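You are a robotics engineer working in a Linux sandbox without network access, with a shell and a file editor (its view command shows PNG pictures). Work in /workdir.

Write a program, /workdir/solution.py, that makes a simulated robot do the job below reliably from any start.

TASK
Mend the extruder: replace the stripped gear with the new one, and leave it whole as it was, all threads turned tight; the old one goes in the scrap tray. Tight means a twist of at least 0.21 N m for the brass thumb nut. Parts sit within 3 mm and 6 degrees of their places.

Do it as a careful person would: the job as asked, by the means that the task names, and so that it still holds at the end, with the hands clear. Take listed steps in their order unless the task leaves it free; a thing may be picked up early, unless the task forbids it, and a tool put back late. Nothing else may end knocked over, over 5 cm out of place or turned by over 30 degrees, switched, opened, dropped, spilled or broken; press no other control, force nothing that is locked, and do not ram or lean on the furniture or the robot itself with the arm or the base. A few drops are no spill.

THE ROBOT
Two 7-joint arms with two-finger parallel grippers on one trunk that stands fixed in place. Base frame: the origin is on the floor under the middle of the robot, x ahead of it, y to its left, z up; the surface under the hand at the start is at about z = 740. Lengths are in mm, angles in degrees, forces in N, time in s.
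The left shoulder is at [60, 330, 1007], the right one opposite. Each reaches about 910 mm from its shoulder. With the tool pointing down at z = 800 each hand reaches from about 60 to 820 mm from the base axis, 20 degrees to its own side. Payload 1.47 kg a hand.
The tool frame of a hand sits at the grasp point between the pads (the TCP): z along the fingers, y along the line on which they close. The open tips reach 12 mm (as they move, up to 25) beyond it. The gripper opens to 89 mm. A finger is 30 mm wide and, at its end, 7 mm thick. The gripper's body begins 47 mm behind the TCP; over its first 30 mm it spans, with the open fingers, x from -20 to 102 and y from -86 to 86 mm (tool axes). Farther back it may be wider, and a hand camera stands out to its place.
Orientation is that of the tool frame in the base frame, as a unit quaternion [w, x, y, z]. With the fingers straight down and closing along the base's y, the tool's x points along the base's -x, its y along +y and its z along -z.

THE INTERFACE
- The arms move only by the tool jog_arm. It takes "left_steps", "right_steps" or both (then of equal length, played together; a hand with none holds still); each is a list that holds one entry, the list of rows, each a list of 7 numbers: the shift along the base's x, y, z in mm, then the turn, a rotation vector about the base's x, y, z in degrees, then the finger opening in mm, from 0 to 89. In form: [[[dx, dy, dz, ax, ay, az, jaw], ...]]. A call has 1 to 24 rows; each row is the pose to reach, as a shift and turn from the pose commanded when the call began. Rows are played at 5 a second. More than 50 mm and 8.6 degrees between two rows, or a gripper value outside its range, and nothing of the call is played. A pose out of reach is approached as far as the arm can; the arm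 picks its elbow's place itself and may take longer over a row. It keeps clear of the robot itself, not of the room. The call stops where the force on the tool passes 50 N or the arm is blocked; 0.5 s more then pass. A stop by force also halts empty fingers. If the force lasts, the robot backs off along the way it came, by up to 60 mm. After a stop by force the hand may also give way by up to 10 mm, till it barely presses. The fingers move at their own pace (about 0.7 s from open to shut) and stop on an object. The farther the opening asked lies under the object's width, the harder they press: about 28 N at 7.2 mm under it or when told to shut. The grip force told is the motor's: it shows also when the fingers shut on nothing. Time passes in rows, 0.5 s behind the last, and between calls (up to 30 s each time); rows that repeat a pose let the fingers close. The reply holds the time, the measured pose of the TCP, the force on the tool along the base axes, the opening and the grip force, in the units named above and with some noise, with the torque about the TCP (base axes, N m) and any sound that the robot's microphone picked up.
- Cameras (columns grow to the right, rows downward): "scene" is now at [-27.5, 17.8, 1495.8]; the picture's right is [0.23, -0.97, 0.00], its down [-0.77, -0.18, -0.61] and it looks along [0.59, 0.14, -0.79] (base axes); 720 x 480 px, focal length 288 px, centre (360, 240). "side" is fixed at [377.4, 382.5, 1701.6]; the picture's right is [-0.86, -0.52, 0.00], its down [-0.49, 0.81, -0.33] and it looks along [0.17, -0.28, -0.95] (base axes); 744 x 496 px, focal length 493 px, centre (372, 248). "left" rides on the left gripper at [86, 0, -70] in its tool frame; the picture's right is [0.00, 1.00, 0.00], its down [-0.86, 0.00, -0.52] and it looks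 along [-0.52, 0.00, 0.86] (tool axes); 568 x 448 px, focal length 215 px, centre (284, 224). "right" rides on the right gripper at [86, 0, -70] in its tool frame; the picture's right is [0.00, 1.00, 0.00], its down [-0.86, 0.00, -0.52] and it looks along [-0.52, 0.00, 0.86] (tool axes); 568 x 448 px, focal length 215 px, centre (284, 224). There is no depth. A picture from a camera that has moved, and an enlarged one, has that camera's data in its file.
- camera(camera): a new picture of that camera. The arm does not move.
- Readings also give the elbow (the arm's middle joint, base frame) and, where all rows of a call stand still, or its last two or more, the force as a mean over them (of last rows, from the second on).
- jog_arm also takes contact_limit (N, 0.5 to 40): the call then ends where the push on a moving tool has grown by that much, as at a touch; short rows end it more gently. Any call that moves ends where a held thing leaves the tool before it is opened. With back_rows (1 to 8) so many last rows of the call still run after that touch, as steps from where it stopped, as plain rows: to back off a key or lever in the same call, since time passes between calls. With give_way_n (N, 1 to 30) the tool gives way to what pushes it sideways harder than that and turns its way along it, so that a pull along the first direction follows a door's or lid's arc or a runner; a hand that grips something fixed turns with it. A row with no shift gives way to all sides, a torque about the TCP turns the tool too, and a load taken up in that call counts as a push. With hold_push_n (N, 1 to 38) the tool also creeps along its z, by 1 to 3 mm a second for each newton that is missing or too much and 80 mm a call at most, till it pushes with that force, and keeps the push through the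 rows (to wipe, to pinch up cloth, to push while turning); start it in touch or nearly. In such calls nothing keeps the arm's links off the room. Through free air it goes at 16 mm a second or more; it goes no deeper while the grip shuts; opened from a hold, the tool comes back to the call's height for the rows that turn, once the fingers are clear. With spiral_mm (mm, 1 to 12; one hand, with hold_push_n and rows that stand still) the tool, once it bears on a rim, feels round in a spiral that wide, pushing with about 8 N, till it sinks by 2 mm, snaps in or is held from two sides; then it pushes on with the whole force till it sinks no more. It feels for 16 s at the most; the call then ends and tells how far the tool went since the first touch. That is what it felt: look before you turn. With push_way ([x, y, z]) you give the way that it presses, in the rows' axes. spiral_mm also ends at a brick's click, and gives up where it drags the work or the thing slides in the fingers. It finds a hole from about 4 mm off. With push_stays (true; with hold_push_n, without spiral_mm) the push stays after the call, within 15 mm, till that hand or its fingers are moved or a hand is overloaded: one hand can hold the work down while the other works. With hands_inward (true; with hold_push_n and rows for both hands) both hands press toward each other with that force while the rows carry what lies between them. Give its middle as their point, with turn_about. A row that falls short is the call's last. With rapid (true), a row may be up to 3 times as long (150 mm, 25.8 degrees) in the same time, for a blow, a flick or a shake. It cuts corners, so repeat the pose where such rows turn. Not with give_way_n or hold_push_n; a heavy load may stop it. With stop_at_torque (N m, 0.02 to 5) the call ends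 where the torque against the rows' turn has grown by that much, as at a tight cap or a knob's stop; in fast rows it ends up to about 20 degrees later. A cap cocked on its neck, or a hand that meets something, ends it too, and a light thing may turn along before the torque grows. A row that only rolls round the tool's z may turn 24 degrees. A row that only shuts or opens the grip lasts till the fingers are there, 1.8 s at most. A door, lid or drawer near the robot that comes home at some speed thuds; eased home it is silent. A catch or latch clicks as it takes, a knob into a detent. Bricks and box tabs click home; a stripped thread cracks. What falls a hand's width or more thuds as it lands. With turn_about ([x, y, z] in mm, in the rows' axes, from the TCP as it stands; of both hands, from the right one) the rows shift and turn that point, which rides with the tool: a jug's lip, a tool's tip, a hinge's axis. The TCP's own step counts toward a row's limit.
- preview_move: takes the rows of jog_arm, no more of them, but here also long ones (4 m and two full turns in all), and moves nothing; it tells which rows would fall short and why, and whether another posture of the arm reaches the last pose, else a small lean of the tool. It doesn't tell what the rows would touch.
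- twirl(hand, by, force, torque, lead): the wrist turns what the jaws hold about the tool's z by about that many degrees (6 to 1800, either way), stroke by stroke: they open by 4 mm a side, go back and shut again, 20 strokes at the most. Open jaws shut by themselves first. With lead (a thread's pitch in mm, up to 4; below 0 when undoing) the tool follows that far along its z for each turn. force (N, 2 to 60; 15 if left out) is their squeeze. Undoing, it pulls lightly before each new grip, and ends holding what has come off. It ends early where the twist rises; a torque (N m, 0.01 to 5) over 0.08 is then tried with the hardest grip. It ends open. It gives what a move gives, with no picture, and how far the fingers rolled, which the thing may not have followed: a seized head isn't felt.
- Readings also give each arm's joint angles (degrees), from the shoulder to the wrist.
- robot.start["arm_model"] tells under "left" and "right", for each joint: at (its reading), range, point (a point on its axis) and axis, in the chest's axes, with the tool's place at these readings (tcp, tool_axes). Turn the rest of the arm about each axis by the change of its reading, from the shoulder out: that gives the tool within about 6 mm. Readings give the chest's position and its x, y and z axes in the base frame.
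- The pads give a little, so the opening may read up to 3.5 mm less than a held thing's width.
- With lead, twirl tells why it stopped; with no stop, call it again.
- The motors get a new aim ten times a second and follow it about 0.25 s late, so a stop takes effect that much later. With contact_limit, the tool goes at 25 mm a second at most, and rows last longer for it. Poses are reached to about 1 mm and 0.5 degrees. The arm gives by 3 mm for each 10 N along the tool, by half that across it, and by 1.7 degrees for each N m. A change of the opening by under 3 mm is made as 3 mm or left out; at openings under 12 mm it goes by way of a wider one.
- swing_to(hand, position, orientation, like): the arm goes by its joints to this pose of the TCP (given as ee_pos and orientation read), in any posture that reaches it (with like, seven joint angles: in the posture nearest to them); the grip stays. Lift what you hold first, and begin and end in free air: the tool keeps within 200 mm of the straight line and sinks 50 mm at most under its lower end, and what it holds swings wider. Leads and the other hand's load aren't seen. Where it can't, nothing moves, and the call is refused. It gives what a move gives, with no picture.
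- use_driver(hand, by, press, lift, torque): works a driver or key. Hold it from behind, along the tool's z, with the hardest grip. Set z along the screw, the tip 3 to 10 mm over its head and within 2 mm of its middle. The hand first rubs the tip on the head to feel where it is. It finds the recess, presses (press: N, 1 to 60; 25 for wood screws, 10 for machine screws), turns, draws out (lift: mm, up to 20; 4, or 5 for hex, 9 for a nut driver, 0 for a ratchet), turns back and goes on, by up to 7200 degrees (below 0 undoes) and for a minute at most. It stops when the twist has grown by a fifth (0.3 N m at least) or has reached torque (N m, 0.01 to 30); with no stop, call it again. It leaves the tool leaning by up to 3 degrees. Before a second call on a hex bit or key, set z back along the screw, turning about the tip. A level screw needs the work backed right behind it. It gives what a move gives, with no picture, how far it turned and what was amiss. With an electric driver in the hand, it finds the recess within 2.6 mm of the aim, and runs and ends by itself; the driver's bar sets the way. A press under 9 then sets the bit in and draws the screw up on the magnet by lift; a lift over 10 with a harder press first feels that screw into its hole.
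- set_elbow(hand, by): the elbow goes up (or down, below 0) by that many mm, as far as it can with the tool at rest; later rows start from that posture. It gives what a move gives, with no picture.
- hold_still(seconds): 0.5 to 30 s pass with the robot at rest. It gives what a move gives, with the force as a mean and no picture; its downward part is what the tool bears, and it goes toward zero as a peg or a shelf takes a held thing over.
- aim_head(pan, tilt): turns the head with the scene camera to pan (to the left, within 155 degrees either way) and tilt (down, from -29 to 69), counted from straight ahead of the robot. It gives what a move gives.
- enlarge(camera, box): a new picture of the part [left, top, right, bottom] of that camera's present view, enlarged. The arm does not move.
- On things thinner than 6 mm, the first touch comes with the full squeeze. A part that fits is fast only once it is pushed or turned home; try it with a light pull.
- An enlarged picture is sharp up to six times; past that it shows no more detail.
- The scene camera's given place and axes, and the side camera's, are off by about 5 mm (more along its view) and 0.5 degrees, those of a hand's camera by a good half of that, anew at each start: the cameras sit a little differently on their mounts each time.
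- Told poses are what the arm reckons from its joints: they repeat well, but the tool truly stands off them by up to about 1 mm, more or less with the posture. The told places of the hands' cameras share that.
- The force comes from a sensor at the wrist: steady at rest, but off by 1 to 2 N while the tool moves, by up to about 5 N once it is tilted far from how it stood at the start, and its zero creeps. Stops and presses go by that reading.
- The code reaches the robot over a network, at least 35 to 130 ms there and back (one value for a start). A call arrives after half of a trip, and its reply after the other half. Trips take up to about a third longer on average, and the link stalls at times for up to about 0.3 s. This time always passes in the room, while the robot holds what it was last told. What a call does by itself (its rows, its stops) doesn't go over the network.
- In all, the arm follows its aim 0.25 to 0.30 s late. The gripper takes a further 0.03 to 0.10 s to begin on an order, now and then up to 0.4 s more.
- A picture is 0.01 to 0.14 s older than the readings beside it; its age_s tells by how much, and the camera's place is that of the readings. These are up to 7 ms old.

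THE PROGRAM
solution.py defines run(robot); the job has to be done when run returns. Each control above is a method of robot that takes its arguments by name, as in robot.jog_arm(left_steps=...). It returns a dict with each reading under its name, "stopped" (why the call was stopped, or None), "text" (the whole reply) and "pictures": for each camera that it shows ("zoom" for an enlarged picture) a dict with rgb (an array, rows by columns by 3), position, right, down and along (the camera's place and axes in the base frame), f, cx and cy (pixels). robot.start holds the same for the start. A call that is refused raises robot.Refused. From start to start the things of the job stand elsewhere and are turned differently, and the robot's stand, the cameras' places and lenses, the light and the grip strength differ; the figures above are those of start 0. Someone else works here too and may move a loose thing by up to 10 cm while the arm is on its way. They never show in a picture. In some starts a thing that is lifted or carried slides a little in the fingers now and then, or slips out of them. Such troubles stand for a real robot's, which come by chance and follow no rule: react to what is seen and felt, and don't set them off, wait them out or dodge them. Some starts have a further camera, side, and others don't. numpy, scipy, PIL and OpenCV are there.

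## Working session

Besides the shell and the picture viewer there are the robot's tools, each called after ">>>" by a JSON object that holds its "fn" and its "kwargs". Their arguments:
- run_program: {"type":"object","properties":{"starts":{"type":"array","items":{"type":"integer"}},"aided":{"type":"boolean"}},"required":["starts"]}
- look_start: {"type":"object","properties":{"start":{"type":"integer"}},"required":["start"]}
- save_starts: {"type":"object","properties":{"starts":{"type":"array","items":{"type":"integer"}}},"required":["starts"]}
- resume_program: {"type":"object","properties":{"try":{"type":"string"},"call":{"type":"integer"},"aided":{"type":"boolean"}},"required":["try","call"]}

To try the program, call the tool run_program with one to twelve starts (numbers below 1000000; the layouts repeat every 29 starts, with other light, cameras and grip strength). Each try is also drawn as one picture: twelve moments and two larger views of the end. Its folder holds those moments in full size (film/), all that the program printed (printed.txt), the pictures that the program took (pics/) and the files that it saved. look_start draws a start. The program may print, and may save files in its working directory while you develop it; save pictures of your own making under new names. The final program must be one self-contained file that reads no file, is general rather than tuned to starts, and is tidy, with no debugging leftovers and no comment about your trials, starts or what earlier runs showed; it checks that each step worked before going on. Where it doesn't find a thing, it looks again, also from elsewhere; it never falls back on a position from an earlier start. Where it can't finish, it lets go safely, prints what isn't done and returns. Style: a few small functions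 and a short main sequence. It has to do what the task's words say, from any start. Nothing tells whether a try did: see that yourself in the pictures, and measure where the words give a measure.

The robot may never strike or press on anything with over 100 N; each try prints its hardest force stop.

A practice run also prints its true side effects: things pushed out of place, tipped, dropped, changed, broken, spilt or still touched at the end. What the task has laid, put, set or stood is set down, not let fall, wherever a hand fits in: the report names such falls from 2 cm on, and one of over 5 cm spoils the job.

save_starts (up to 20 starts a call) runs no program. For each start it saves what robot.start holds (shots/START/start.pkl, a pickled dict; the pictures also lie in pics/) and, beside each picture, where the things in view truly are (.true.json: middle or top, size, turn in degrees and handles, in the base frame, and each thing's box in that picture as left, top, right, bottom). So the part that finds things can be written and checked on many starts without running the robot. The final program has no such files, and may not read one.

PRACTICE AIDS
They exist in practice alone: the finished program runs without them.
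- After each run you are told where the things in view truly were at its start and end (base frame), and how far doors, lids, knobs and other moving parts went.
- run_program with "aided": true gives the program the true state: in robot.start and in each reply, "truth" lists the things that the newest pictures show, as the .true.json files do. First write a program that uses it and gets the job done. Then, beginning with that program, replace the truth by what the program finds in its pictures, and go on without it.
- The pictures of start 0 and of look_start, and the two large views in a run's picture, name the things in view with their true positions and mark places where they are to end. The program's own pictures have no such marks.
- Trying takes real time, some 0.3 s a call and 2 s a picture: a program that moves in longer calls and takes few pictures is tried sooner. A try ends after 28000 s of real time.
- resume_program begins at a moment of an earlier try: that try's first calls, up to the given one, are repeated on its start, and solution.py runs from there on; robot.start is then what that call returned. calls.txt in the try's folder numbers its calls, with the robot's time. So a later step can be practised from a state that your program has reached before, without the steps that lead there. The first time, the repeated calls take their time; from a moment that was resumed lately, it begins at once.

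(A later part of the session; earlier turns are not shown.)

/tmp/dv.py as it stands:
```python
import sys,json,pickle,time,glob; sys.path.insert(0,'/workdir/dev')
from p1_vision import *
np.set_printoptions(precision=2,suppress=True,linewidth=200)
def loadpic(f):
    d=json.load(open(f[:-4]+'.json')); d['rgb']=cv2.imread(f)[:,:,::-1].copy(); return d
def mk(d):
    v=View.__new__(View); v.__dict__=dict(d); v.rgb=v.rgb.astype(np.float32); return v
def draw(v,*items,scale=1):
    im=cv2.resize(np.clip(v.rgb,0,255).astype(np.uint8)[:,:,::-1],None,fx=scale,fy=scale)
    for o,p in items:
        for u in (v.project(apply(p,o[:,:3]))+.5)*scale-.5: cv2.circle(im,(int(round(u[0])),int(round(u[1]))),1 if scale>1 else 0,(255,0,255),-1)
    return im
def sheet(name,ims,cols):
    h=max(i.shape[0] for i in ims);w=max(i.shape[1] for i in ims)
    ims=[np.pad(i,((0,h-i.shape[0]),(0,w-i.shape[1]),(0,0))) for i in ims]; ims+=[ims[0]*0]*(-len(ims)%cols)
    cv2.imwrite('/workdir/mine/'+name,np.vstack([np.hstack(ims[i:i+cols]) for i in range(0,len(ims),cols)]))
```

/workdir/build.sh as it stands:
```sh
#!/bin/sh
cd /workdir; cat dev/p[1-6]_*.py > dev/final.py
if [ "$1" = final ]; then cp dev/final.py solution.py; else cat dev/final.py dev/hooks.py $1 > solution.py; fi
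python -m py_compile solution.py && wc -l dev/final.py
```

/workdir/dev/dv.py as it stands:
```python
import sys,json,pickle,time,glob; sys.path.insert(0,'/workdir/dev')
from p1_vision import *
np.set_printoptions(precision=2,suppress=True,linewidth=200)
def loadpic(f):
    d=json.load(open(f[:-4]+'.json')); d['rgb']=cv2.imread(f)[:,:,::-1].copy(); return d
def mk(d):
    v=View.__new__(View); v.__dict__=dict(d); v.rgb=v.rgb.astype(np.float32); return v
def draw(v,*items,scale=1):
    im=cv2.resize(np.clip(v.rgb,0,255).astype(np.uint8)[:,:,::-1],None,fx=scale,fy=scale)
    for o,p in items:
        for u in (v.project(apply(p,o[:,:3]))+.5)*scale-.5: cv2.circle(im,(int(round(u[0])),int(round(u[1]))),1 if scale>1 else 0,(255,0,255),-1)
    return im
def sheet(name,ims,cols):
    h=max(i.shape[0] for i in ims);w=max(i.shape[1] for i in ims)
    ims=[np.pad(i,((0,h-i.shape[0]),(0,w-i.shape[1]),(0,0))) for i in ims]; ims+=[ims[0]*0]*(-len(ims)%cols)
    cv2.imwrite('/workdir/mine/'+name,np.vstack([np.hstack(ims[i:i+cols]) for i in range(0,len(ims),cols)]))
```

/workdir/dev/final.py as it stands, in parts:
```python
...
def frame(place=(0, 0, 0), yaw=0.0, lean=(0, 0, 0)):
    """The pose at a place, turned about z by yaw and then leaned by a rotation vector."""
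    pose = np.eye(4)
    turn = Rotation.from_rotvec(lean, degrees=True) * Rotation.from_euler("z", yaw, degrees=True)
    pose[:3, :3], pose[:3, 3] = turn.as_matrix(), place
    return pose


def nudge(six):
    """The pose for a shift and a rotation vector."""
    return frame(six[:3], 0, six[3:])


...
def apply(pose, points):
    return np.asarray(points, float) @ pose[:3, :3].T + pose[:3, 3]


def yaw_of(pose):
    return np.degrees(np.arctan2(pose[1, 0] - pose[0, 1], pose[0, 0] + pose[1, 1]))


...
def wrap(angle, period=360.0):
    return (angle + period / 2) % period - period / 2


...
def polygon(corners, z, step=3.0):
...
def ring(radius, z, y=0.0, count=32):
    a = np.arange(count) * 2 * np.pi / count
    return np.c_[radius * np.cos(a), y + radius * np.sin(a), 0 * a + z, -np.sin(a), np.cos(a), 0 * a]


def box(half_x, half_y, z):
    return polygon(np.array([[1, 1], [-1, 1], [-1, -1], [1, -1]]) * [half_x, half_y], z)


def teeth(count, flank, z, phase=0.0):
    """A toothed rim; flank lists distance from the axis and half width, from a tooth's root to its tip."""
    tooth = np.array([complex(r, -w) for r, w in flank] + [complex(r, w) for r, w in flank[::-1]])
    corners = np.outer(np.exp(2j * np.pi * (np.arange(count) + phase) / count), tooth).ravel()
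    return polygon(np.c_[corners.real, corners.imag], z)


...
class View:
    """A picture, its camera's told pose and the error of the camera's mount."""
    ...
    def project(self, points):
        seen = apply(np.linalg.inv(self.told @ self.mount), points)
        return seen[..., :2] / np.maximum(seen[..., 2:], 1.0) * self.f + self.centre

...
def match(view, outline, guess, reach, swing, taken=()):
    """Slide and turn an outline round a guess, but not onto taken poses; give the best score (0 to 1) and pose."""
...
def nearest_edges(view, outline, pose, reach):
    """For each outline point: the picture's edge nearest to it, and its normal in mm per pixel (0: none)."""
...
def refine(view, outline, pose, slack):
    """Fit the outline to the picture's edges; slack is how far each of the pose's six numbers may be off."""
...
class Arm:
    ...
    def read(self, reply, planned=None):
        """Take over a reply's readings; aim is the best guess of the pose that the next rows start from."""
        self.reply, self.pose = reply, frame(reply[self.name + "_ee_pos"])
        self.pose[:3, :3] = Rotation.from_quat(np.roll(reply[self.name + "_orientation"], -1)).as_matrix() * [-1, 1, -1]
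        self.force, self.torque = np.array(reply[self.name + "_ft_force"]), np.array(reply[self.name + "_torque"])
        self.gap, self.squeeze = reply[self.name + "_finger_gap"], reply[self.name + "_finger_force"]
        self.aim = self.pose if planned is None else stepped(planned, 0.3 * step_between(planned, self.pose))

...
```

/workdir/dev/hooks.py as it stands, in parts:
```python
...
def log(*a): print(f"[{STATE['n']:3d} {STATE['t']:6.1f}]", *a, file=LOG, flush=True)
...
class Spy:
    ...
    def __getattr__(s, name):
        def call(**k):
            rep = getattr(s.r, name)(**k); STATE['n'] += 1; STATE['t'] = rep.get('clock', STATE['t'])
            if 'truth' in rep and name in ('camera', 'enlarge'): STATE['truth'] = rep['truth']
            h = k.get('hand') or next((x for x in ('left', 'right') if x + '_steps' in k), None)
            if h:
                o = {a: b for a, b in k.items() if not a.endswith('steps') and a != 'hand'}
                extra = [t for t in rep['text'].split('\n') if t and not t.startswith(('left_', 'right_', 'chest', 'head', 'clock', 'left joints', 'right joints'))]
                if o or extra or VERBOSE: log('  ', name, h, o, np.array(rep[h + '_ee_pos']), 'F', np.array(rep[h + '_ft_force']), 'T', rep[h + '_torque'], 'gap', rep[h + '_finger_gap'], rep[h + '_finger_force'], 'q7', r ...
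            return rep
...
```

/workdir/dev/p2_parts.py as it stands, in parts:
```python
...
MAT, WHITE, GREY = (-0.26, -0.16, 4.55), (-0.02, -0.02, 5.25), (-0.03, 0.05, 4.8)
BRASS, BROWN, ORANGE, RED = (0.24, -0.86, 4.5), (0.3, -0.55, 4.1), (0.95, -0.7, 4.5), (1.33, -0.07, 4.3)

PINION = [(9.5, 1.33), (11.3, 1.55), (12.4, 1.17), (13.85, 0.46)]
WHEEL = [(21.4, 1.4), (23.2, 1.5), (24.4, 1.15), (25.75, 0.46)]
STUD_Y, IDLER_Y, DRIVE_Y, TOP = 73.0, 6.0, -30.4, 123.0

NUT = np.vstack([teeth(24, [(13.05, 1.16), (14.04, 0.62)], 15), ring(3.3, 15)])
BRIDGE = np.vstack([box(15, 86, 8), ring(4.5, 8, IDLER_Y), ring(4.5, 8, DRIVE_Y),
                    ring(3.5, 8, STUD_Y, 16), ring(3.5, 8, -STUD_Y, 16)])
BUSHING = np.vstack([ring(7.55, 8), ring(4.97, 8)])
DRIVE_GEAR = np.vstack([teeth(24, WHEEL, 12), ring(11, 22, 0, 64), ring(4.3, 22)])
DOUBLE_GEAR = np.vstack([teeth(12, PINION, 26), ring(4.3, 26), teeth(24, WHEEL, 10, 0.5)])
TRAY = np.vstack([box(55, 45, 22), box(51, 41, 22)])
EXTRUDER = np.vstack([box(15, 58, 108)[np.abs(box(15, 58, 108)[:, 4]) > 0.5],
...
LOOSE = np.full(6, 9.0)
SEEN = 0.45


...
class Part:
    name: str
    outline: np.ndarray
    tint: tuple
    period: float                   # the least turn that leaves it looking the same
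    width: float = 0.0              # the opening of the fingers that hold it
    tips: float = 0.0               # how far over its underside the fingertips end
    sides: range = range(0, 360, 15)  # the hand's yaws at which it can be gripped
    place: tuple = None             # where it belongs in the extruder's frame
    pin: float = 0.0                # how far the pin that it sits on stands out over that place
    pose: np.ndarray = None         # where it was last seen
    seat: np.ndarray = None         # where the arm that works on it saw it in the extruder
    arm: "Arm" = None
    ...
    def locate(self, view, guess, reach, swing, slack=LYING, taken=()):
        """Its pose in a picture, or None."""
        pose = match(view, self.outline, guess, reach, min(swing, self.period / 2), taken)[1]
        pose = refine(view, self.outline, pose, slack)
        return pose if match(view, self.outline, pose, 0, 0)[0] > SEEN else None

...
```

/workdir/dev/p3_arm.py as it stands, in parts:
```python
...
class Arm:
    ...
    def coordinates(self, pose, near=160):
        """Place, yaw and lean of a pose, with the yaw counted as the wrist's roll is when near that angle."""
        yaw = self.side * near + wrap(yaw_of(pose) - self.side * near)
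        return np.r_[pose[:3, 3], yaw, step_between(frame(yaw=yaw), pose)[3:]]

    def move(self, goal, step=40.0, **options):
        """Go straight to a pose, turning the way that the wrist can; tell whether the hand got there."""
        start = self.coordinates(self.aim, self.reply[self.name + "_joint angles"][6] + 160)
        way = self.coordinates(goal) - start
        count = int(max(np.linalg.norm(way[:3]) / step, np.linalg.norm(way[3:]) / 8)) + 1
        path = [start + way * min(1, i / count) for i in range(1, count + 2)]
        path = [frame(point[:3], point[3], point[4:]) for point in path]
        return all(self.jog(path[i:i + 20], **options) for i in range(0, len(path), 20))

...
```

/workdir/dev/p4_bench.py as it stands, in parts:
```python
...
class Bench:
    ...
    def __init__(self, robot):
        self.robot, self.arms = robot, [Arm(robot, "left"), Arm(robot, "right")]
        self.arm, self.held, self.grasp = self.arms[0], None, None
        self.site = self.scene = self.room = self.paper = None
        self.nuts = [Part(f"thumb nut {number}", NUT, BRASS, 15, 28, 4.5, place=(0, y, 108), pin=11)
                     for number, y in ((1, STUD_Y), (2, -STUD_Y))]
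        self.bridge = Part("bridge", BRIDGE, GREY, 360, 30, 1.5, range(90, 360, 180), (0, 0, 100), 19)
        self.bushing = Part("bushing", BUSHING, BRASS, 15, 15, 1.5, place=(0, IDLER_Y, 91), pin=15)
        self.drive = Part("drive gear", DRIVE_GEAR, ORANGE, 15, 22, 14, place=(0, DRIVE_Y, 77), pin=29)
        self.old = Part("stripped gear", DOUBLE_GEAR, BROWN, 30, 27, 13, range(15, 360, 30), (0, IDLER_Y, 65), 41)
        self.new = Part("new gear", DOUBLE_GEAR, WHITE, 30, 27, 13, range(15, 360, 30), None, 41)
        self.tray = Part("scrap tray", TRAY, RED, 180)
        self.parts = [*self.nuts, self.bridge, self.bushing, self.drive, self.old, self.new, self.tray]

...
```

```bash
cd /workdir; cut -c1-330 runs/015_start0/log.txt | grep -v "jog_arm [a-z]* {} .*\[\]$"; ls runs/015_start0/pics | tail -4
```

```text
[  5    6.5] calibrate left
[  7   20.3]   see thumb nut 1 0.90 [530.9 162.  851.5] yaw 1.9 tilt 0.0 moved [1.7 1.9 3.5] | true [533.0, 163.0] 848.0 yaw -90.0 tilt 0
[  8   20.3]   see thumb nut 2 0.90 [531.3  16.2 849.9] yaw 1.9 tilt 0.0 moved [3.4 2.  1.9] | true [533.0, 17.0] 848.0 yaw -90.0 tilt 0
[ 10   23.1]   see thumb nut 1 0.84 [532.6 161.6 851.2] yaw 1.8 tilt 0.0 moved [3.4 1.5 3.2] | true [533.0, 163.0] 848.0 yaw -90.0 tilt 0
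[ 11   23.1]   see thumb nut 2 0.89 [532.6  15.7 850.7] yaw 1.9 tilt 0.0 moved [4.7 1.6 2.7] | true [533.0, 17.0] 848.0 yaw -90.0 tilt 0
[ 13   25.6]   see thumb nut 1 0.79 [532.1 159.9 849.6] yaw 2.0 tilt 0.0 moved [ 3.  -0.2  1.6] | true [533.0, 163.0] 848.0 yaw -90.0 tilt 0
[ 14   25.6]   see thumb nut 2 0.07 NONE at [527.9  14.1 848. ] yaw -0.5 tilt 0.0 | true [533.0, 17.0] 848.0 yaw -90.0 tilt 0
[ 16   29.1]   see thumb nut 1 0.92 [534.9 162.1 850.3] yaw 1.9 tilt 0.0 moved [5.7 1.9 2.3] | true [533.0, 163.0] 848.0 yaw -90.0 tilt 0
[ 17   29.1]   see thumb nut 2 0.94 [535.5  16.9 851.4] yaw 2.0 tilt 0.0 moved [7.7 2.8 3.4] | true [533.0, 17.0] 848.0 yaw -90.0 tilt 0
[ 19   31.9]   see thumb nut 1 0.90 [534.1 164.5 850.3] yaw 1.9 tilt 0.0 moved [5.  4.4 2.3] | true [533.0, 163.0] 848.0 yaw -90.0 tilt 0
[ 20   31.9]   see thumb nut 2 0.89 [534.4  19.3 851.1] yaw 1.9 tilt 0.0 moved [6.5 5.1 3.1] | true [533.0, 17.0] 848.0 yaw -90.0 tilt 0
[ 20   31.9]   mount [-0.49, 0.65, 2.74, 0.03, -0.05, -0.15] site [533.2  89.8 740.4] yaw 0.1 tilt 0.0
[ 20   31.9] calibrate right
[ 24   42.5]   see thumb nut 1 0.90 [533.4 158.4 844.9] yaw 1.8 tilt 0.0 moved [ 0.4 -4.4 -3.5] | true [533.0, 163.0] 848.0 yaw -90.0 tilt 0
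[ 25   42.5]   see thumb nut 2 0.92 [533.1  12.3 845.4] yaw 1.9 tilt 0.0 moved [-0.2 -4.5 -2.9] | true [533.0, 17.0] 848.0 yaw -90.0 tilt 0
[ 27   45.4]   see thumb nut 1 0.90 [529.4 162.2 845.2] yaw 1.9 tilt 0.0 moved [-3.5 -0.6 -3.2] | true [533.0, 163.0] 848.0 yaw -90.0 tilt 0
[ 28   45.4]   see thumb nut 2 0.82 [529.6  16.1 844.6] yaw 1.9 tilt 0.0 moved [-3.7 -0.6 -3.8] | true [533.0, 17.0] 848.0 yaw -90.0 tilt 0
[ 30   47.8]   see thumb nut 1 0.04 NONE at [533.  162.8 848.4] yaw 0.1 tilt 0.0 | true [533.0, 163.0] 848.0 yaw -90.0 tilt 0
[ 31   47.8]   see thumb nut 2 0.91 [529.5  13.  846.5] yaw 1.8 tilt 0.0 moved [-3.8 -3.7 -1.8] | true [533.0, 17.0] 848.0 yaw -90.0 tilt 0
[ 33   51.2]   see thumb nut 1 0.94 [531.6 165.7 846.6] yaw 1.9 tilt 0.0 moved [-1.4  2.9 -1.8] | true [533.0, 163.0] 848.0 yaw -90.0 tilt 0
[ 34   51.2]   see thumb nut 2 0.94 [531.3  20.2 845.4] yaw 1.9 tilt 0.0 moved [-2.   3.4 -3. ] | true [533.0, 17.0] 848.0 yaw -90.0 tilt 0
[ 36   54.1]   see thumb nut 1 0.86 [536.1 165.7 845.9] yaw 2.0 tilt 0.0 moved [ 3.1  3.  -2.5] | true [533.0, 163.0] 848.0 yaw -90.0 tilt 0
[ 37   54.1]   see thumb nut 2 0.93 [536.   19.8 845.8] yaw 1.9 tilt 0.0 moved [ 2.6  3.  -2.5] | true [533.0, 17.0] 848.0 yaw -90.0 tilt 0
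[ 37   54.1]   mount [3.05, 0.03, -3.87, 0.02, 0.24, 0.09] site [533.3  89.6 740.7] yaw -0.0 tilt 0.0
[ 37   54.1] find new gear
[ 41   60.0]   see new gear 0.88 [527.  336.6 740.8] yaw -9.8 tilt 0.0 moved [-0.3 -2.   0. ] | true [526.0, 336.0] 740.0 yaw -160.0 tilt 0
[ 41   60.0] find scrap tray
[ 44   61.4]   see scrap tray 0.79 [ 587.6 -135.   740.8] yaw -90.1 tilt 0.0 moved [ 9.4 -5.6  0. ] | true [588.0, -135.0] 740.0 yaw -90.0 tilt 0
[ 44   61.4] map_table
[ 46   67.6]   paper 2170
[ 46   67.6] unscrew thumb nut 1
[ 46   67.6] approach thumb nut 1 left/0
[ 49   71.8]   see thumb nut 1 0.86 [532.9 162.4 848.7] yaw 2.0 tilt 0.0 moved [-0.3 -0.2 -0. ] | true [533.0, 163.0] 848.0 yaw -90.0 tilt 0
[ 52   73.9]   see thumb nut 1 0.87 [533.  162.  848.7] yaw 2.0 tilt 0.0 moved [ 0.  -0.4 -0. ] | true [533.0, 163.0] 848.0 yaw -90.0 tilt 0
[ 53   75.9]    jog_arm left {'contact_limit': 6} [533.2 162.4 878.3] F [-0.1  0.1  0.1] T [-0.03, -0.02, 0.01] gap 40.5 0.1 q7 -89.1 []
[ 54  144.3]    twirl left {'by': -1800, 'force': 30, 'lead': -1.0} [533.1 162.5 880.8] F [ 0.4 -0.2 -0.1] T [0.03, 0.05, 0.02] gap 42.1 0.0 q7 175.1 ['fingers rolled: -990.0', 'strokes: 6']
[ 55  144.3]   see thumb nut 1 0.92 [532.8 162.6 850.9] yaw 0.2 tilt 0.0 moved [-0.1  0.6  2.2] | true [533.0, 163.0] 851.0 yaw 178.0 tilt 0
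[ 59  222.7]    twirl left {'by': -1800, 'force': 30, 'lead': -1.0} [532.9 162.4 882.6] F [ 0.1  0.1 -0.2] T [-0.01, 0.02, -0.01] gap 42.1 0.0 q7 148.6 ['fingers rolled: -1030.0', 'strokes: 6']
[ 60  222.7]   see thumb nut 1 0.91 [532.7 162.6 854.1] yaw -5.2 tilt 0.0 moved [-0.1  0.   3.2] | true [533.0, 163.0] 854.0 yaw 128.0 tilt 0
[ 62  294.2]    twirl left {'by': -1800, 'force': 30, 'lead': -1.0} [532.3 162.3 885.4] F [ 0.2  0.  -0.1] T [0.02, 0.03, 0.01] gap 42.4 0.1 q7 -98.8 ['fingers rolled: -511.0', 'strokes: 7']
[ 63  294.2]   see thumb nut 1 0.89 [532.6 162.5 854.6] yaw -10.9 tilt 0.0 moved [-0.1 -0.1  0.4] | true [533.0, 163.0] 854.0 yaw -163.0 tilt 0
[ 65  304.9]    twirl left {'by': -1800, 'force': 30, 'lead': -1.0} [533.1 162.4 889.8] F [ 0.1 -0.3 -0.5] T [0.05, 0.01, 0.02] gap 27.5 28.0 q7 156.6 ['fingers rolled: -260.0', 'strokes: 2', 'stopped: it has come off its thread and is still held']
[ 67  307.2]    jog_arm left {'contact_limit': 20} [533.1 162.6 898. ] F [ 0.1 -0.3 -0.7] T [0.05, 0.01, 0.0] gap 27.5 27.7 q7 156.7 []
[ 68  308.2] park left/0
[ 69  310.1] check_grasp
[ 70  310.1]   see thumb nut 1 0.78 [492.8 244.4 868.7] yaw -68.3 tilt 0.3 moved [-0.1 -0.1 -0.7] | true [493.0, 245.0] 868.0 yaw 65.0 tilt 0
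[ 70  310.1]   grasp thumb nut 1 [ 0.1 -0.1] [  0.2  -0.1 -30. ] yaw 6.3 tilt 0.1
[ 71  311.2] set_down
[ 73  314.5]    jog_arm left {'contact_limit': 4} [493.  243.9 774.7] F [ 0.3 -0.1 -0.6] T [0.02, 0.06, 0.01] gap 27.5 28.1 q7 106.6 []
[ 74  316.7]    jog_arm left {'contact_limit': 3} [493.9 244.6 770.2] F [ 0.4 -0.1  0. ] T [0.02, 0.05, 0.02] gap 27.3 28.1 q7 106.3 ["stopped in row 8 (left hand): the force on the tool changed by as much as was asked; the commanded pose now lies on the row's line, as far along as the tool got"]
[ 77  319.5]   see thumb nut 1 0.94 [494.  244.5 740.7] yaw -75.3 tilt 0.0 moved [ 0.2 -0.   0. ] | true [494.0, 245.0] 740.0 yaw 58.0 tilt 0
[ 77  319.5] unscrew thumb nut 2
[ 77  319.5] approach thumb nut 2 left/0
[ 80  325.7]   see thumb nut 2 0.91 [533.2  16.8 848.7] yaw 2.1 tilt 0.0 moved [-0.   0.2  0. ] | true [533.0, 17.0] 848.0 yaw -90.0 tilt 0
[ 83  327.7]   see thumb nut 2 0.92 [533.1  16.4 848.7] yaw 2.1 tilt 0.0 moved [-0.2 -0.4 -0. ] | true [533.0, 17.0] 848.0 yaw -90.0 tilt 0
[ 84  329.8]    jog_arm left {'contact_limit': 6} [533.   16.4 877.8] F [ 0.3 -0.1  0.2] T [0.02, 0.05, 0.02] gap 39.7 0.0 q7 -50.1 []
[ 85  396.0]    twirl left {'by': -1800, 'force': 30, 'lead': -1.0} [533.1  16.5 881.1] F [ 0.1 -0.4  0. ] T [0.07, 0.02, 0.01] gap 42.1 0.1 q7 161.2 ['fingers rolled: -940.0', 'strokes: 6']
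[ 86  396.0]   see thumb nut 2 0.92 [532.7  16.7 851.3] yaw -2.9 tilt 0.0 moved [-0.3  0.3  2.5] | true [533.0, 17.0] 851.0 yaw 130.0 tilt 0
[ 88  471.3]    twirl left {'by': -1800, 'force': 30, 'lead': -1.0} [533.2  16.9 884.1] F [ 0.2 -0.5 -0.1] T [0.06, 0.02, 0.0] gap 42.1 0.2 q7 161.7 ['fingers rolled: -900.0', 'strokes: 6']
[ 89  471.3]   see thumb nut 2 0.92 [532.6  16.8 853.7] yaw -3.4 tilt 0.0 moved [-0.1  0.1  2.5] | true [533.0, 17.0] 853.0 yaw -50.0 tilt 0
[ 91  546.2]    twirl left {'by': -1800, 'force': 30, 'lead': -1.0} [532.5  16.9 890.5] F [ 0.3 -0.4 -0.7] T [0.07, 0.05, 0.01] gap 27.3 27.2 q7 161.9 ['fingers rolled: -900.0', 'strokes: 7', 'stopped: it has come off its thread and is still held']
[ 93  548.3]    jog_arm left {'contact_limit': 20} [532.4  17.1 897.8] F [ 0.2 -0.5 -0.5] T [0.09, 0.03, 0.01] gap 27.3 28.4 q7 162.0 []
[ 94  549.3] park left/0
[ 96  556.8] check_grasp
[ 97  556.8]   see thumb nut 2 0.82 [463.7 -55.8 868.5] yaw 78.3 tilt 0.7 moved [ 0.1  0.1 -0.9] | true [464.0, -55.0] 868.0 yaw -149.0 tilt 1
[ 97  556.8]   grasp thumb nut 2 [0.7 0.1] [  0.2  -0.2 -30.2] yaw 3.1 tilt 0.7
[ 98  557.8] set_down
[100  561.2]    jog_arm left {'contact_limit': 4} [462.3 -55.5 774.6] F [ 0.2 -0.2 -0.5] T [0.05, 0.03, 0.0] gap 27.3 28.4 q7 -51.9 []
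[101  563.2]    jog_arm left {'contact_limit': 3} [462.7 -55.8 770.7] F [ 0.6 -0.4  0.2] T [0.06, 0.06, 0.02] gap 27.3 27.7 q7 -51.7 ["stopped in row 8 (left hand): the force on the tool changed by as much as was asked; the commanded pose now lies on the row's line, as far along as the tool got"]
[104  566.0]   see thumb nut 2 0.93 [462.7 -55.1 740.7] yaw 74.8 tilt 0.0 moved [-0.6  0.6  0. ] | true [463.0, -55.0] 740.0 yaw -152.0 tilt 0
[104  566.0] take_off bridge
[104  566.0] approach bridge left/0
[106  567.9]   see bridge 0.81 [533.   89.6 840.8] yaw 0.2 tilt 0.0 moved [-0.3  0.   0. ] | true [533.0, 90.0] 840.0 yaw -90.0 tilt 0
[109  570.0]   see bridge 0.77 [533.1  89.5 840.8] yaw 0.2 tilt 0.0 moved [ 0.1 -0.2  0. ] | true [533.0, 90.0] 840.0 yaw -90.0 tilt 0
[110  572.0]    jog_arm left {'contact_limit': 6} [532.8  89.6 867.3] F [ 0.6 -0.4 -0.2] T [0.07, 0.08, 0.01] gap 40.5 0.1 q7 -57.3 []
[112  575.2]    jog_arm left {'contact_limit': 20} [533.5  89.4 889.5] F [ 0.4 -0.4 -0.6] T [0.07, 0.06, 0.0] gap 30.0 22.8 q7 -57.9 []
[113  576.1] park left/0
[114  577.8] check_grasp
[115  577.8]   see bridge 0.82 [402.5  95.  868.4] yaw -0.1 tilt 0.2 moved [-0.   0.1  0.1] | true [402.0, 95.0] 867.0 yaw -90.0 tilt 0
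[115  577.8]   grasp bridge [ 0.2 -0.1] [ -0.   -0.3 -26.6] yaw -90.2 tilt 0.3
[116  579.0] set_down
[118  582.4]    jog_arm left {'contact_limit': 4} [402.9  94.9 771.2] F [ 0.4 -0.4 -0.7] T [0.07, 0.07, 0.01] gap 30.0 23.3 q7 -48.9 []
[119  584.3]    jog_arm left {'contact_limit': 3} [403.6  94.9 767.6] F [0.  0.  1.3] T [0.1, 0.07, 0.02] gap 30.0 23.0 q7 -48.5 ["stopped in row 7 (left hand): the force on the tool changed by as much as was asked; the commanded pose now lies on the row's line, as far along as the tool got"]
[122  587.1]   see bridge 0.99 [403.3  95.3 740.8] yaw -0.1 tilt 0.0 moved [-0.6  0.4  0. ] | true [403.0, 95.0] 740.0 yaw -90.0 tilt 0
[122  587.1] take_off bushing
[122  587.1] approach bushing left/0
[124  589.0]   see bushing 0.68 [533.2  95.7 831.7] yaw -4.3 tilt 0.0 moved [-0.1  0.1 -0. ] | true [533.0, 96.0] 831.0 yaw -90.0 tilt 0
[127  591.0]   see bushing 0.58 [533.   95.7 831.7] yaw -12.1 tilt 0.0 moved [-0.1 -0.  -0. ] | true [533.0, 96.0] 831.0 yaw -90.0 tilt 0
[128  592.9]    jog_arm left {'contact_limit': 6} [532.4  95.9 858.4] F [ 0.1 -0.4 -0.3] T [0.07, 0.02, 0.0] gap 26.5 0.1 q7 -55.1 []
[130  595.8]    jog_arm left {'contact_limit': 20} [533.   95.5 876.4] F [ 0.4 -0.5 -0.4] T [0.08, 0.06, 0.01] gap 14.9 25.0 q7 -55.6 []
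[131  596.8] park left/0
[132  599.1] check_grasp
[133  599.1]   see bushing 0.86 [433.8 231.  867.1] yaw -54.6 tilt 0.9 moved [ 0.5  1.2 -1.7] | true [433.0, 230.0] 868.0 yaw -138.0 tilt 0
[133  599.1]   grasp bushing [0.6 0.3] [  0.9  -0.  -28.4] yaw -99.7 tilt 0.7
[134  600.4] set_down
[136  603.7]    jog_arm left {'contact_limit': 4} [432.8 229.5 773.5] F [ 0.3 -0.1  0. ] T [0.02, 0.06, 0.01] gap 14.9 24.2 q7 -108.9 []
[137  606.0]    jog_arm left {'contact_limit': 3} [433.1 229.6 767.6] F [ 0.2 -0.4 -0.2] T [0.06, 0.03, 0.02] gap 14.9 24.4 q7 -108.4 ["stopped in row 9 (left hand): the force on the tool changed by as much as was asked; the commanded pose now lies on the row's line, as far along as the tool got"]
[140  608.8]   see bushing 0.94 [432.6 229.6 740.7] yaw -48.4 tilt 0.0 moved [-0.9 -0.4 -0. ] | true [432.0, 229.0] 740.0 yaw -128.0 tilt 0
[140  608.8] take_off drive gear
[140  608.8] approach drive gear left/0
[142  610.6]   see drive gear 0.70 [532.9  58.2 817.7] yaw -7.3 tilt 0.0 moved [-0.3 -1.  -0. ] | true [533.0, 60.0] 817.0 yaw -90.0 tilt 0
[145  612.8]   see drive gear 0.47 [532.8  57.6 817.7] yaw -7.3 tilt 0.0 moved [-0.1 -0.6 -0. ] | true [533.0, 60.0] 817.0 yaw -90.0 tilt 0
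[146  614.7]    jog_arm left {'contact_limit': 6} [532.6  57.6 856.5] F [ 0.2 -0.1 -0.1] T [0.01, 0.04, 0.02] gap 34.0 0.1 q7 -60.1 []
[148  618.6]    jog_arm left {'contact_limit': 20} [532.9  57.3 888.6] F [ 0.4 -0.4 -0.6] T [0.07, 0.07, 0.01] gap 21.6 23.0 q7 -61.1 []
[149  619.6] park left/0
[150  621.6] check_grasp
[151  621.6]   see drive gear 0.35 NONE at [387.8 -55.3 869. ] yaw -0.2 tilt 0.2 | true [388.0, -54.0] 868.0 yaw -83.0 tilt 0
[151  621.6] TROUBLE check_grasp the drive gear has slipped
[151  621.6] TROUBLE park the drive gear has slipped
[151  621.6] TROUBLE take_off the drive gear has slipped
[151  621.6] Traceback (most recent call last):
  File "solution.py", line 804, in run
    try: _run(Spy(robot))
         ~~~~^^^^^^^^^^^^
  File "solution.py", line 755, in run
    step(bench, part)
    ~~~~^^^^^^^^^^^^^
  File "solution.py", line 783, in g
    try: r = f(bench, *a, **k)
             ~^^^^^^^^^^^^^^^^
  File "solution.py", line 704, in take_off
    park(bench, (part.arm, 0))
    ~~~~^^^^^^^^^^^^^^^^^^^^^^
  File "solution.py", line 783, in g
    try: r = f(bench, *a, **k)
             ~^^^^^^^^^^^^^^^^
  File "solution.py", line 647, in park
    set_down(bench, spot, carry(bench, spot))
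                          ~~~~~^^^^^^^^^^^^^
  File "solution.py", line 621, in carry
    check_grasp(bench)
    ~~~~~~~~~~~^^^^^^^
  File "solution.py", line 783, in g
    try: r = f(bench, *a, **k)
             ~^^^^^^^^^^^^^^^^
  File "solution.py", line 608, in check_grasp
    raise Trouble(f"the {part.name} has slipped")
<run_path>.Trouble: the drive gear has slipped

166_zoom.json
166_zoom.png
172_zoom.json
172_zoom.png
```

```bash
cd /workdir && cat >> /tmp/dv.py <<'E'
import re,os
class Run:
    def __init__(s,name):
        s.d=glob.glob(f'/workdir/runs/{name}*')[0]; calls=[l.split() for l in open(s.d+'/calls.txt')]
        n=[int(c[0]) for c in calls if c[-1]=='enlarge']; z=sorted(glob.glob(s.d+'/pics/*_zoom.png'),key=lambda f:int(os.path.basename(f).split('_')[0])); s.f=dict(zip(n[-len(z):],z))
        s.log=open(s.d+'/log.txt').read(); m=re.findall(r'mount (\[.*?\])',s.log); s.m={h:nudge(np.array(json.loads(x))) for h,x in zip(('left','right'),m)}
    def view(s,n,h='left'): return View(loadpic(s.f[n]),s.m.get(h,np.eye(4)))
E
cp /tmp/dv.py dev/dv.py; cat > /tmp/t11.py <<'E'
from dv import *
import final as F
R=Run('015_start0'); ims=[]
for n,o,p in ((142,F.DRIVE_GEAR,frame((533.1,59.4,817.7),7.5)),(145,F.DRIVE_GEAR,frame((533.1,59.4,817.7),7.5)),(151,F.DRIVE_GEAR,frame((387.8,-53.7,868.7),-.2)),(127,F.BUSHING,frame((533,95.7,831.7))),(133,F.BUSHING,frame((433.8,231,867.1))),(115,F.BRIDGE,frame((402.5,95,868.4)))):
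    ims.append(draw(R.view(n),(o,p)))
sheet('z1.png',ims,3)
E
python /tmp/t11.py
```

```text
(no output)
```

View /workdir/mine/z1.png

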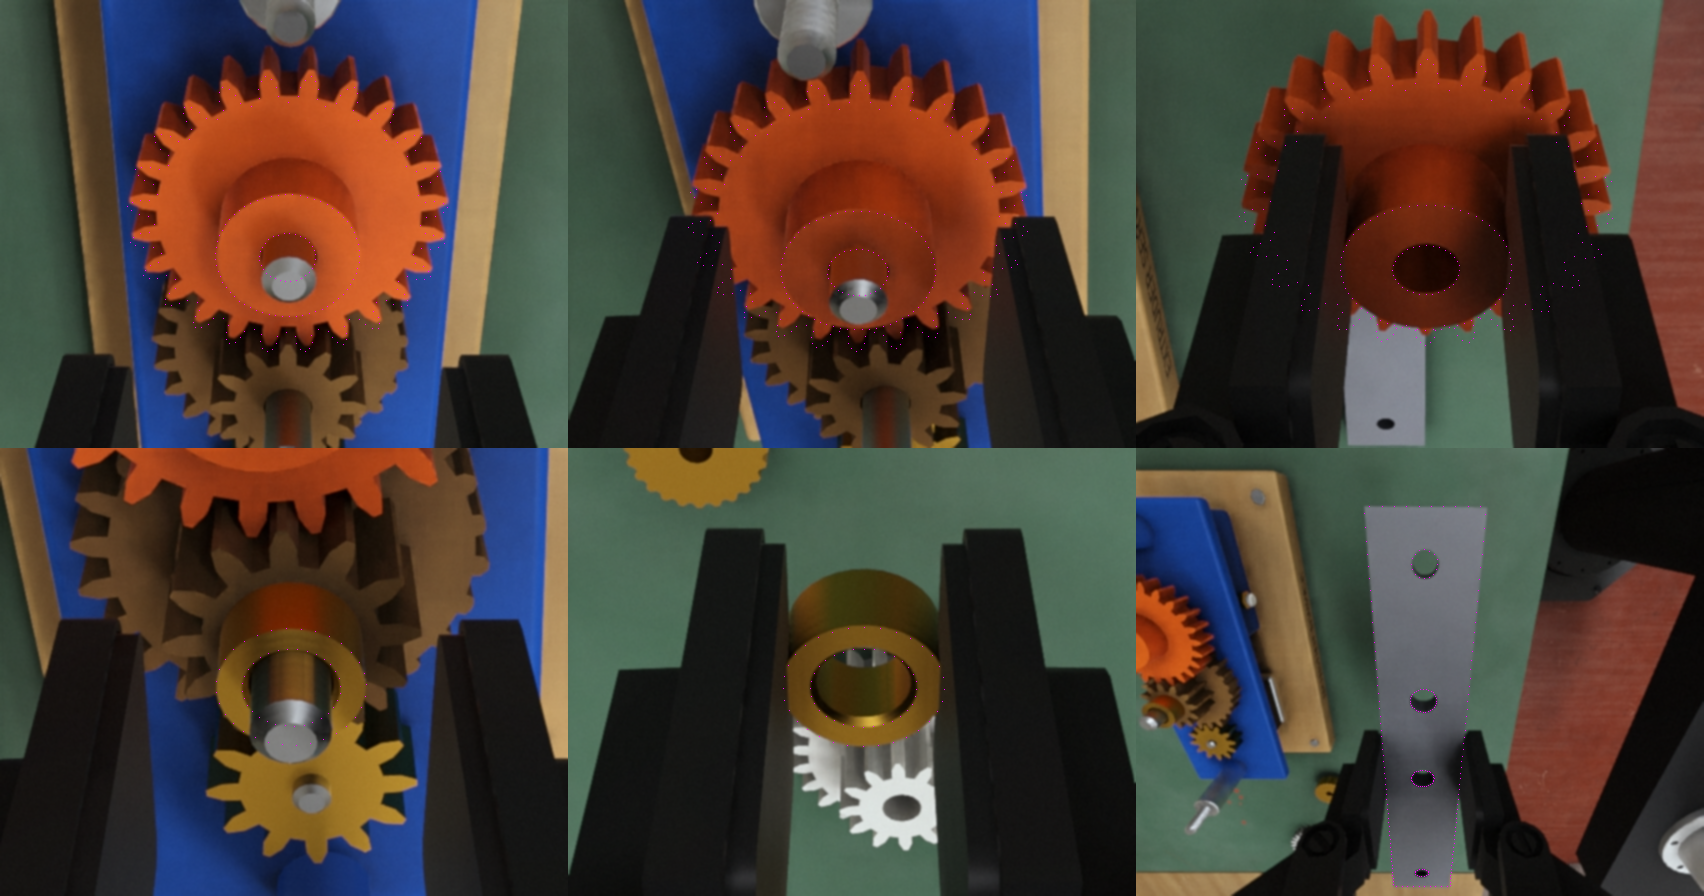

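```bash
cd /workdir && cat > /tmp/t12.py <<'E'
from dv import *
import final as F
R=Run('015_start0')
def fitdims(name,fn,g0,items):
    g0=np.array(g0,float)
    for v,c in items:
        g=g0.copy(); s,pose=match(v,fn(g),c,5,15)
        for k in range(4):
            pose=refine(v,fn(g),pose,F.LYING)
            e,n=nearest_edges(v,fn(g),pose,.5)
            x=least_squares(lambda y:np.r_[((v.project(apply(pose@frame((*y[-2:],0)),fn(y)[:,:3]))-e)*n).sum(1),(y[:-2]-g0)*.05],np.r_[g,0,0],loss='cauchy',f_scale=.08).x; g=x[:-2]; pose=pose@frame((*x[-2:],0))
        print(name,round(s,2),round(match(v,fn(g),pose,0,0)[0],2),pose[:3,3],round(yaw_of(pose),1),g)
T=lambda c,fl,z,ph=0:(lambda o:o)(polygon((lambda k:np.c_[k.real,k.imag])(np.outer(np.exp(2j*np.pi*(np.arange(c)+ph)/c),np.array([complex(r,-w) for r,w in fl]+[complex(r,w) for r,w in fl[::-1]])).ravel()),z,100))
dr=lambda g:np.vstack([T(24,[(g[0],g[1]),(23.2,g[2]),(24.4,g[3]),(g[4],g[5])],g[8]),ring(g[6],22,0,64),ring(g[7],22)])
fitdims('drive',dr,[21.4,1.4,1.5,1.15,25.7,.46,11,4.3,10],[(R.view(142),frame((533,59.5,817.7))),(R.view(145),frame((533,59.5,817.7))),(R.view(151),frame((388,-53.7,868.9)))])
bu=lambda g:np.vstack([ring(g[0],8),ring(g[1],8)])
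fitdims('bush',bu,[7.5,5],[(R.view(124),frame((533,95.7,831.7))),(R.view(127),frame((533,95.7,831.7))),(R.view(133),frame((433.3,229.8,868.8))),(R.view(140),frame((432.6,229.6,740.7)))])
nut=lambda g:np.vstack([T(24,[(g[0],g[1]),(g[2],g[3])],15),ring(g[4],15)])
fitdims('nut',nut,[13.05,1.16,14.04,.62,3.3],[(R.view(49),frame((533,162.5,848.7))),(R.view(52),frame((533,162.5,848.7))),(R.view(83),frame((533,16.5,848.7))),(R.view(77),frame((494,244.5,740.7)))])
cg=lambda g:np.vstack([T(12,[(g[0],g[1]),(11.3,g[2]),(12.4,g[3]),(g[4],g[5])],26),ring(g[6],26),T(24,[(g[7],1.4),(23.2,1.5),(24.4,1.15),(g[8],.46)],g[9],.5)])
mr=R.m['right']; ml=R.m['left']
fitdims('cg',cg,[9.5,1.33,1.55,1.17,13.85,.46,4.3,21.4,25.75,10],[(R.view(41,'right'),frame((527,336.6,740.7))),(View(loadpic('runs/011_start0/pics/157_zoom.png'),ml),frame((527,336.6,740.7))),(View(loadpic('runs/011_start0/pics/182_zoom.png'),ml),frame((533,96,805.7))),(View(loadpic('runs/009_start0/pics/135_zoom.png'),mr),frame((533,96,805.7))),(View(loadpic('runs/009_start0/pics/148_zoom.png'),mr),frame((589,-134.6,744.7)))])
B=lambda hx,hy,z:box(15,86,z)*[hx/15,hy/86,1,1,1,1]
br=lambda g:np.vstack([B(g[0],g[1],8),ring(g[2],8,g[3]),ring(g[2],8,g[4]),ring(g[5],8,g[6],16),ring(g[5],8,-g[6],16)])
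fitdims('br',br,[15,86,4.5,6,-30.4,3.5,73],[(R.view(106),frame((533,89.6,840.7))),(R.view(109),frame((533,89.6,840.7))),(R.view(115),frame((402.5,95,868.3))),(R.view(122),frame((403.3,95.3,740.7)))])
tr=lambda g:np.vstack([box(55,45,22)*[g[0]/55,g[1]/45,1,1,1,1],box(51,41,22)*[g[2]/51,g[3]/41,1,1,1,1]])
fitdims('tray',tr,[55,45,52,42],[(R.view(44,'right'),frame((587.6,-135,740.7),90))])
sheet('z1.png',[draw(R.view(44,'right'),(F.TRAY,frame((587.6,-135,740.8),90)),scale=2),draw(R.view(41,'right'),(F.DOUBLE_GEAR,frame((527,336.6,740.8),-9.8)),scale=2)],2)
E
python /tmp/t12.py
```

```text
drive 0.83 0.81 [532.9   59.29 817.7 ] 7.7 [21.51  1.41  1.56  1.24 25.93  0.49 11.03  4.37 10.09]
drive 0.64 0.64 [532.95  59.11 817.7 ] -7.3 [21.5   1.38  1.56  1.22 25.93  0.44 11.04  4.41 10.02]
drive 0.56 0.56 [387.81 -54.24 868.9 ] -0.3 [21.39  1.36  1.52  1.14 25.79  0.4  10.96  4.29 10.07]
bush 0.7 0.65 [533.18  95.75 831.7 ] -5.4 [7.56 4.95]
bush 0.63 0.54 [533.03  95.74 831.7 ] -6.9 [7.54 4.93]
bush 0.88 0.85 [432.54 229.71 868.8 ] -2.9 [7.49 4.91]
bush 0.96 0.94 [432.58 229.6  740.7 ] 5.8 [7.57 4.91]
nut 0.86 0.87 [532.93 162.46 848.7 ] -12.9 [13.01  1.15 14.02  0.62  3.29]
nut 0.86 0.89 [532.97 162.04 848.7 ] -13.0 [12.99  1.16 14.    0.62  3.28]
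nut 0.91 0.91 [533.05  16.45 848.7 ] -12.9 [13.04  1.16 14.06  0.62  3.3 ]
nut 0.93 0.93 [494.06 244.47 740.7 ] -15.3 [13.09  1.19 14.09  0.65  3.25]
cg 0.87 0.89 [527.03 336.57 740.7 ] -9.8 [ 9.49  1.39  1.57  1.16 13.91  0.49  4.26 21.54 25.96 10.02]
cg 0.84 0.86 [526.59 335.93 740.7 ] -9.6 [ 9.48  1.39  1.55  1.14 13.89  0.5   4.29 21.45 25.87 10.11]
cg 0.82 0.83 [533.01  95.68 805.7 ] 0.6 [ 9.49  1.33  1.55  1.14 13.86  0.43  4.37 21.44 25.86 10.16]
cg 0.67 0.69 [533.48  95.79 805.7 ] 0.0 [ 9.5   1.34  1.53  1.16 13.86  0.47  4.38 21.5  25.9   9.98]
cg 0.72 0.73 [ 589.49 -134.62  744.7 ] -0.0 [ 9.48  1.33  1.54  1.14 13.86  0.45  4.32 21.47 25.9   9.98]
br 0.83 0.81 [533.04  90.04 840.71] 0.2 [ 15.21  86.42   4.42   5.67 -30.77   3.76  73.3 ]
br 0.77 0.75 [533.12  89.77 840.71] 0.2 [ 15.14  86.26   4.43   5.66 -30.71   3.76  73.07]
br 0.83 0.83 [402.54  95.32 868.31] -0.1 [ 15.07  86.29   4.48   5.66 -30.77   3.54  73.32]
br 0.99 0.99 [403.26  95.41 740.7 ] -0.0 [ 15.2   86.22   4.33   5.86 -30.52   3.32  73.11]
tray 0.88 0.89 [ 588.31 -134.53  740.7 ] 89.9 [54.51 45.06 52.06 41.97]
```

View /workdir/mine/z1.png

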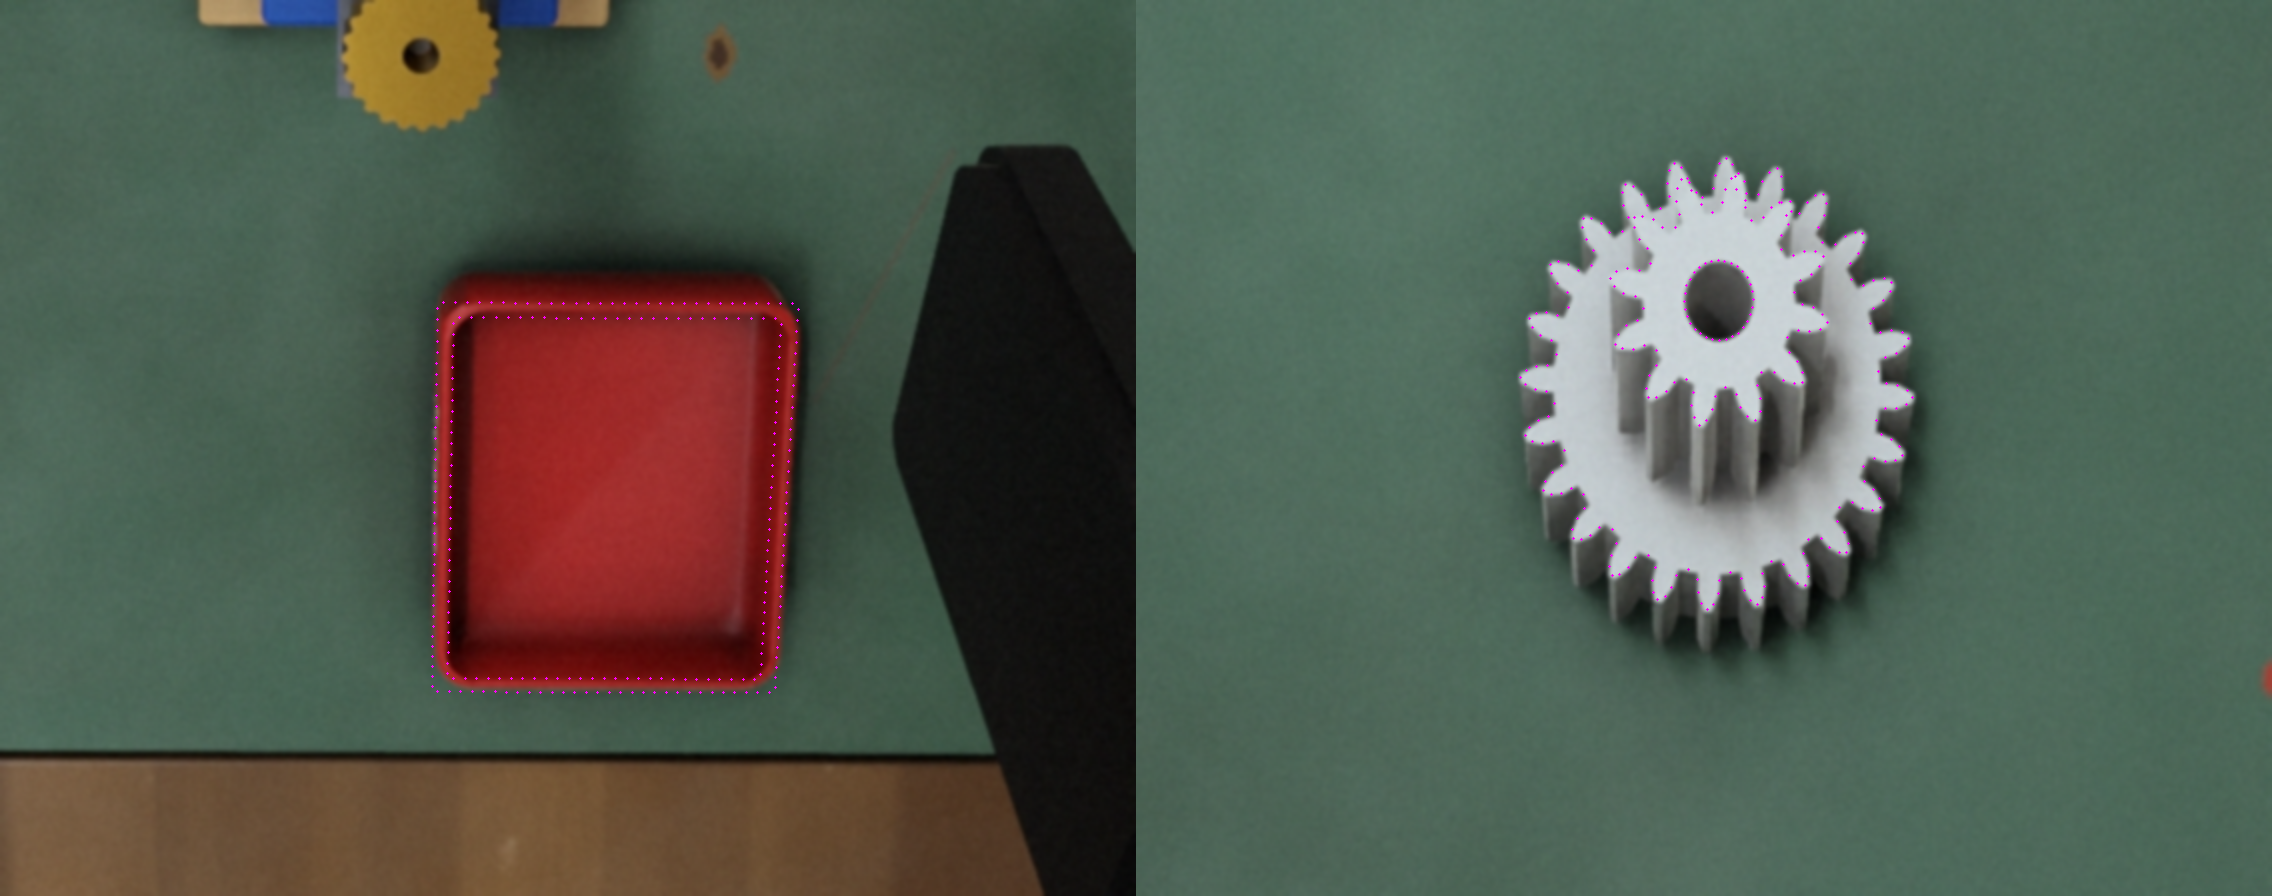

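```bash
cd /workdir && python - <<'E'
def sub(p,*pairs):
    s=open(p).read()
    for a,b in pairs:
        assert a in s,a
        s=s.replace(a,b)
    open(p,'w').write(s)
sub('dev/p2_parts.py',
("PINION = [(9.5, 1.33), (11.3, 1.55), (12.4, 1.17), (13.85, 0.46)]","PINION = [(9.48, 1.34), (11.3, 1.55), (12.4, 1.15), (13.86, 0.45)]"),
("WHEEL = [(21.4, 1.4), (23.2, 1.5), (24.4, 1.15), (25.75, 0.46)]","WHEEL = [(21.44, 1.39), (23.2, 1.54), (24.4, 1.18), (25.85, 0.45)]"),
("73.0, 6.0, -30.4, 123.0","73.2, 5.7, -30.7, 123.0"),
("[(13.05, 1.16), (14.04, 0.62)]","[(13.0, 1.16), (14.0, 0.62)]"),
("box(15, 86, 8), ring(4.5, 8, IDLER_Y), ring(4.5, 8, DRIVE_Y)","box(15.05, 86.2, 8), ring(4.5, 8, IDLER_Y), ring(4.5, 8, DRIVE_Y)"),
("ring(7.55, 8), ring(4.97, 8)","ring(7.5, 8), ring(4.92, 8)"),
("teeth(24, WHEEL, 12)","teeth(24, WHEEL, 10)"),
("box(51, 41, 22)","box(52, 42, 22)"),
("SEEN = 0.45\n",""),
("    period: float ","    sure: float                     # the match of its outline from which on it counts as seen\n    period: float "),
("[0] > SEEN","[0] > self.sure"))
sub('dev/p4_bench.py',
("NUT, BRASS, 15","NUT, BRASS, 0.4, 15"),("BRIDGE, GREY, 360","BRIDGE, GREY, 0.55, 360"),("BUSHING, BRASS, 15","BUSHING, BRASS, 0.45, 15"),
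("DRIVE_GEAR, ORANGE, 15, 22, 14","DRIVE_GEAR, ORANGE, 0.35, 15, 22, 13"),("BROWN, 30","BROWN, 0.35, 30"),("WHITE, 30, 27","WHITE, 0.35, 30, 27"),("TRAY, RED, 180","TRAY, RED, 0.5, 180"))
sub('dev/p3_arm.py',
("        way = self.coordinates(goal) - start\n","        way = self.coordinates(goal) - start\n        way[3] = wrap(way[3]) if abs(wrap(way[3])) < 3 else way[3]\n"))
sub('dev/hooks.py',("[e[:260] for e in extra]","[e.replace(\"the force on the tool changed by as much as was asked; the commanded pose now lies on the row's line, as far along as the tool got\",'CONTACT')[:260] for e in extra]"))
E
cat > dev/lg.sh <<'E'
#!/bin/sh
# usage: lg.sh run from-pattern
f=$(ls -d /workdir/runs/$1*)/log.txt
sed -n "/${2:-.}/,\$p" $f | grep -v "jog_arm [a-z]* {} .*\[\]$" | sed 's/ \+/ /g; s/stopped in row/row/; s/contact_limit/cl/' | cut -c1-${3:-220}
E
chmod +x dev/lg.sh; ./build.sh
```

```text
757 dev/final.py
```

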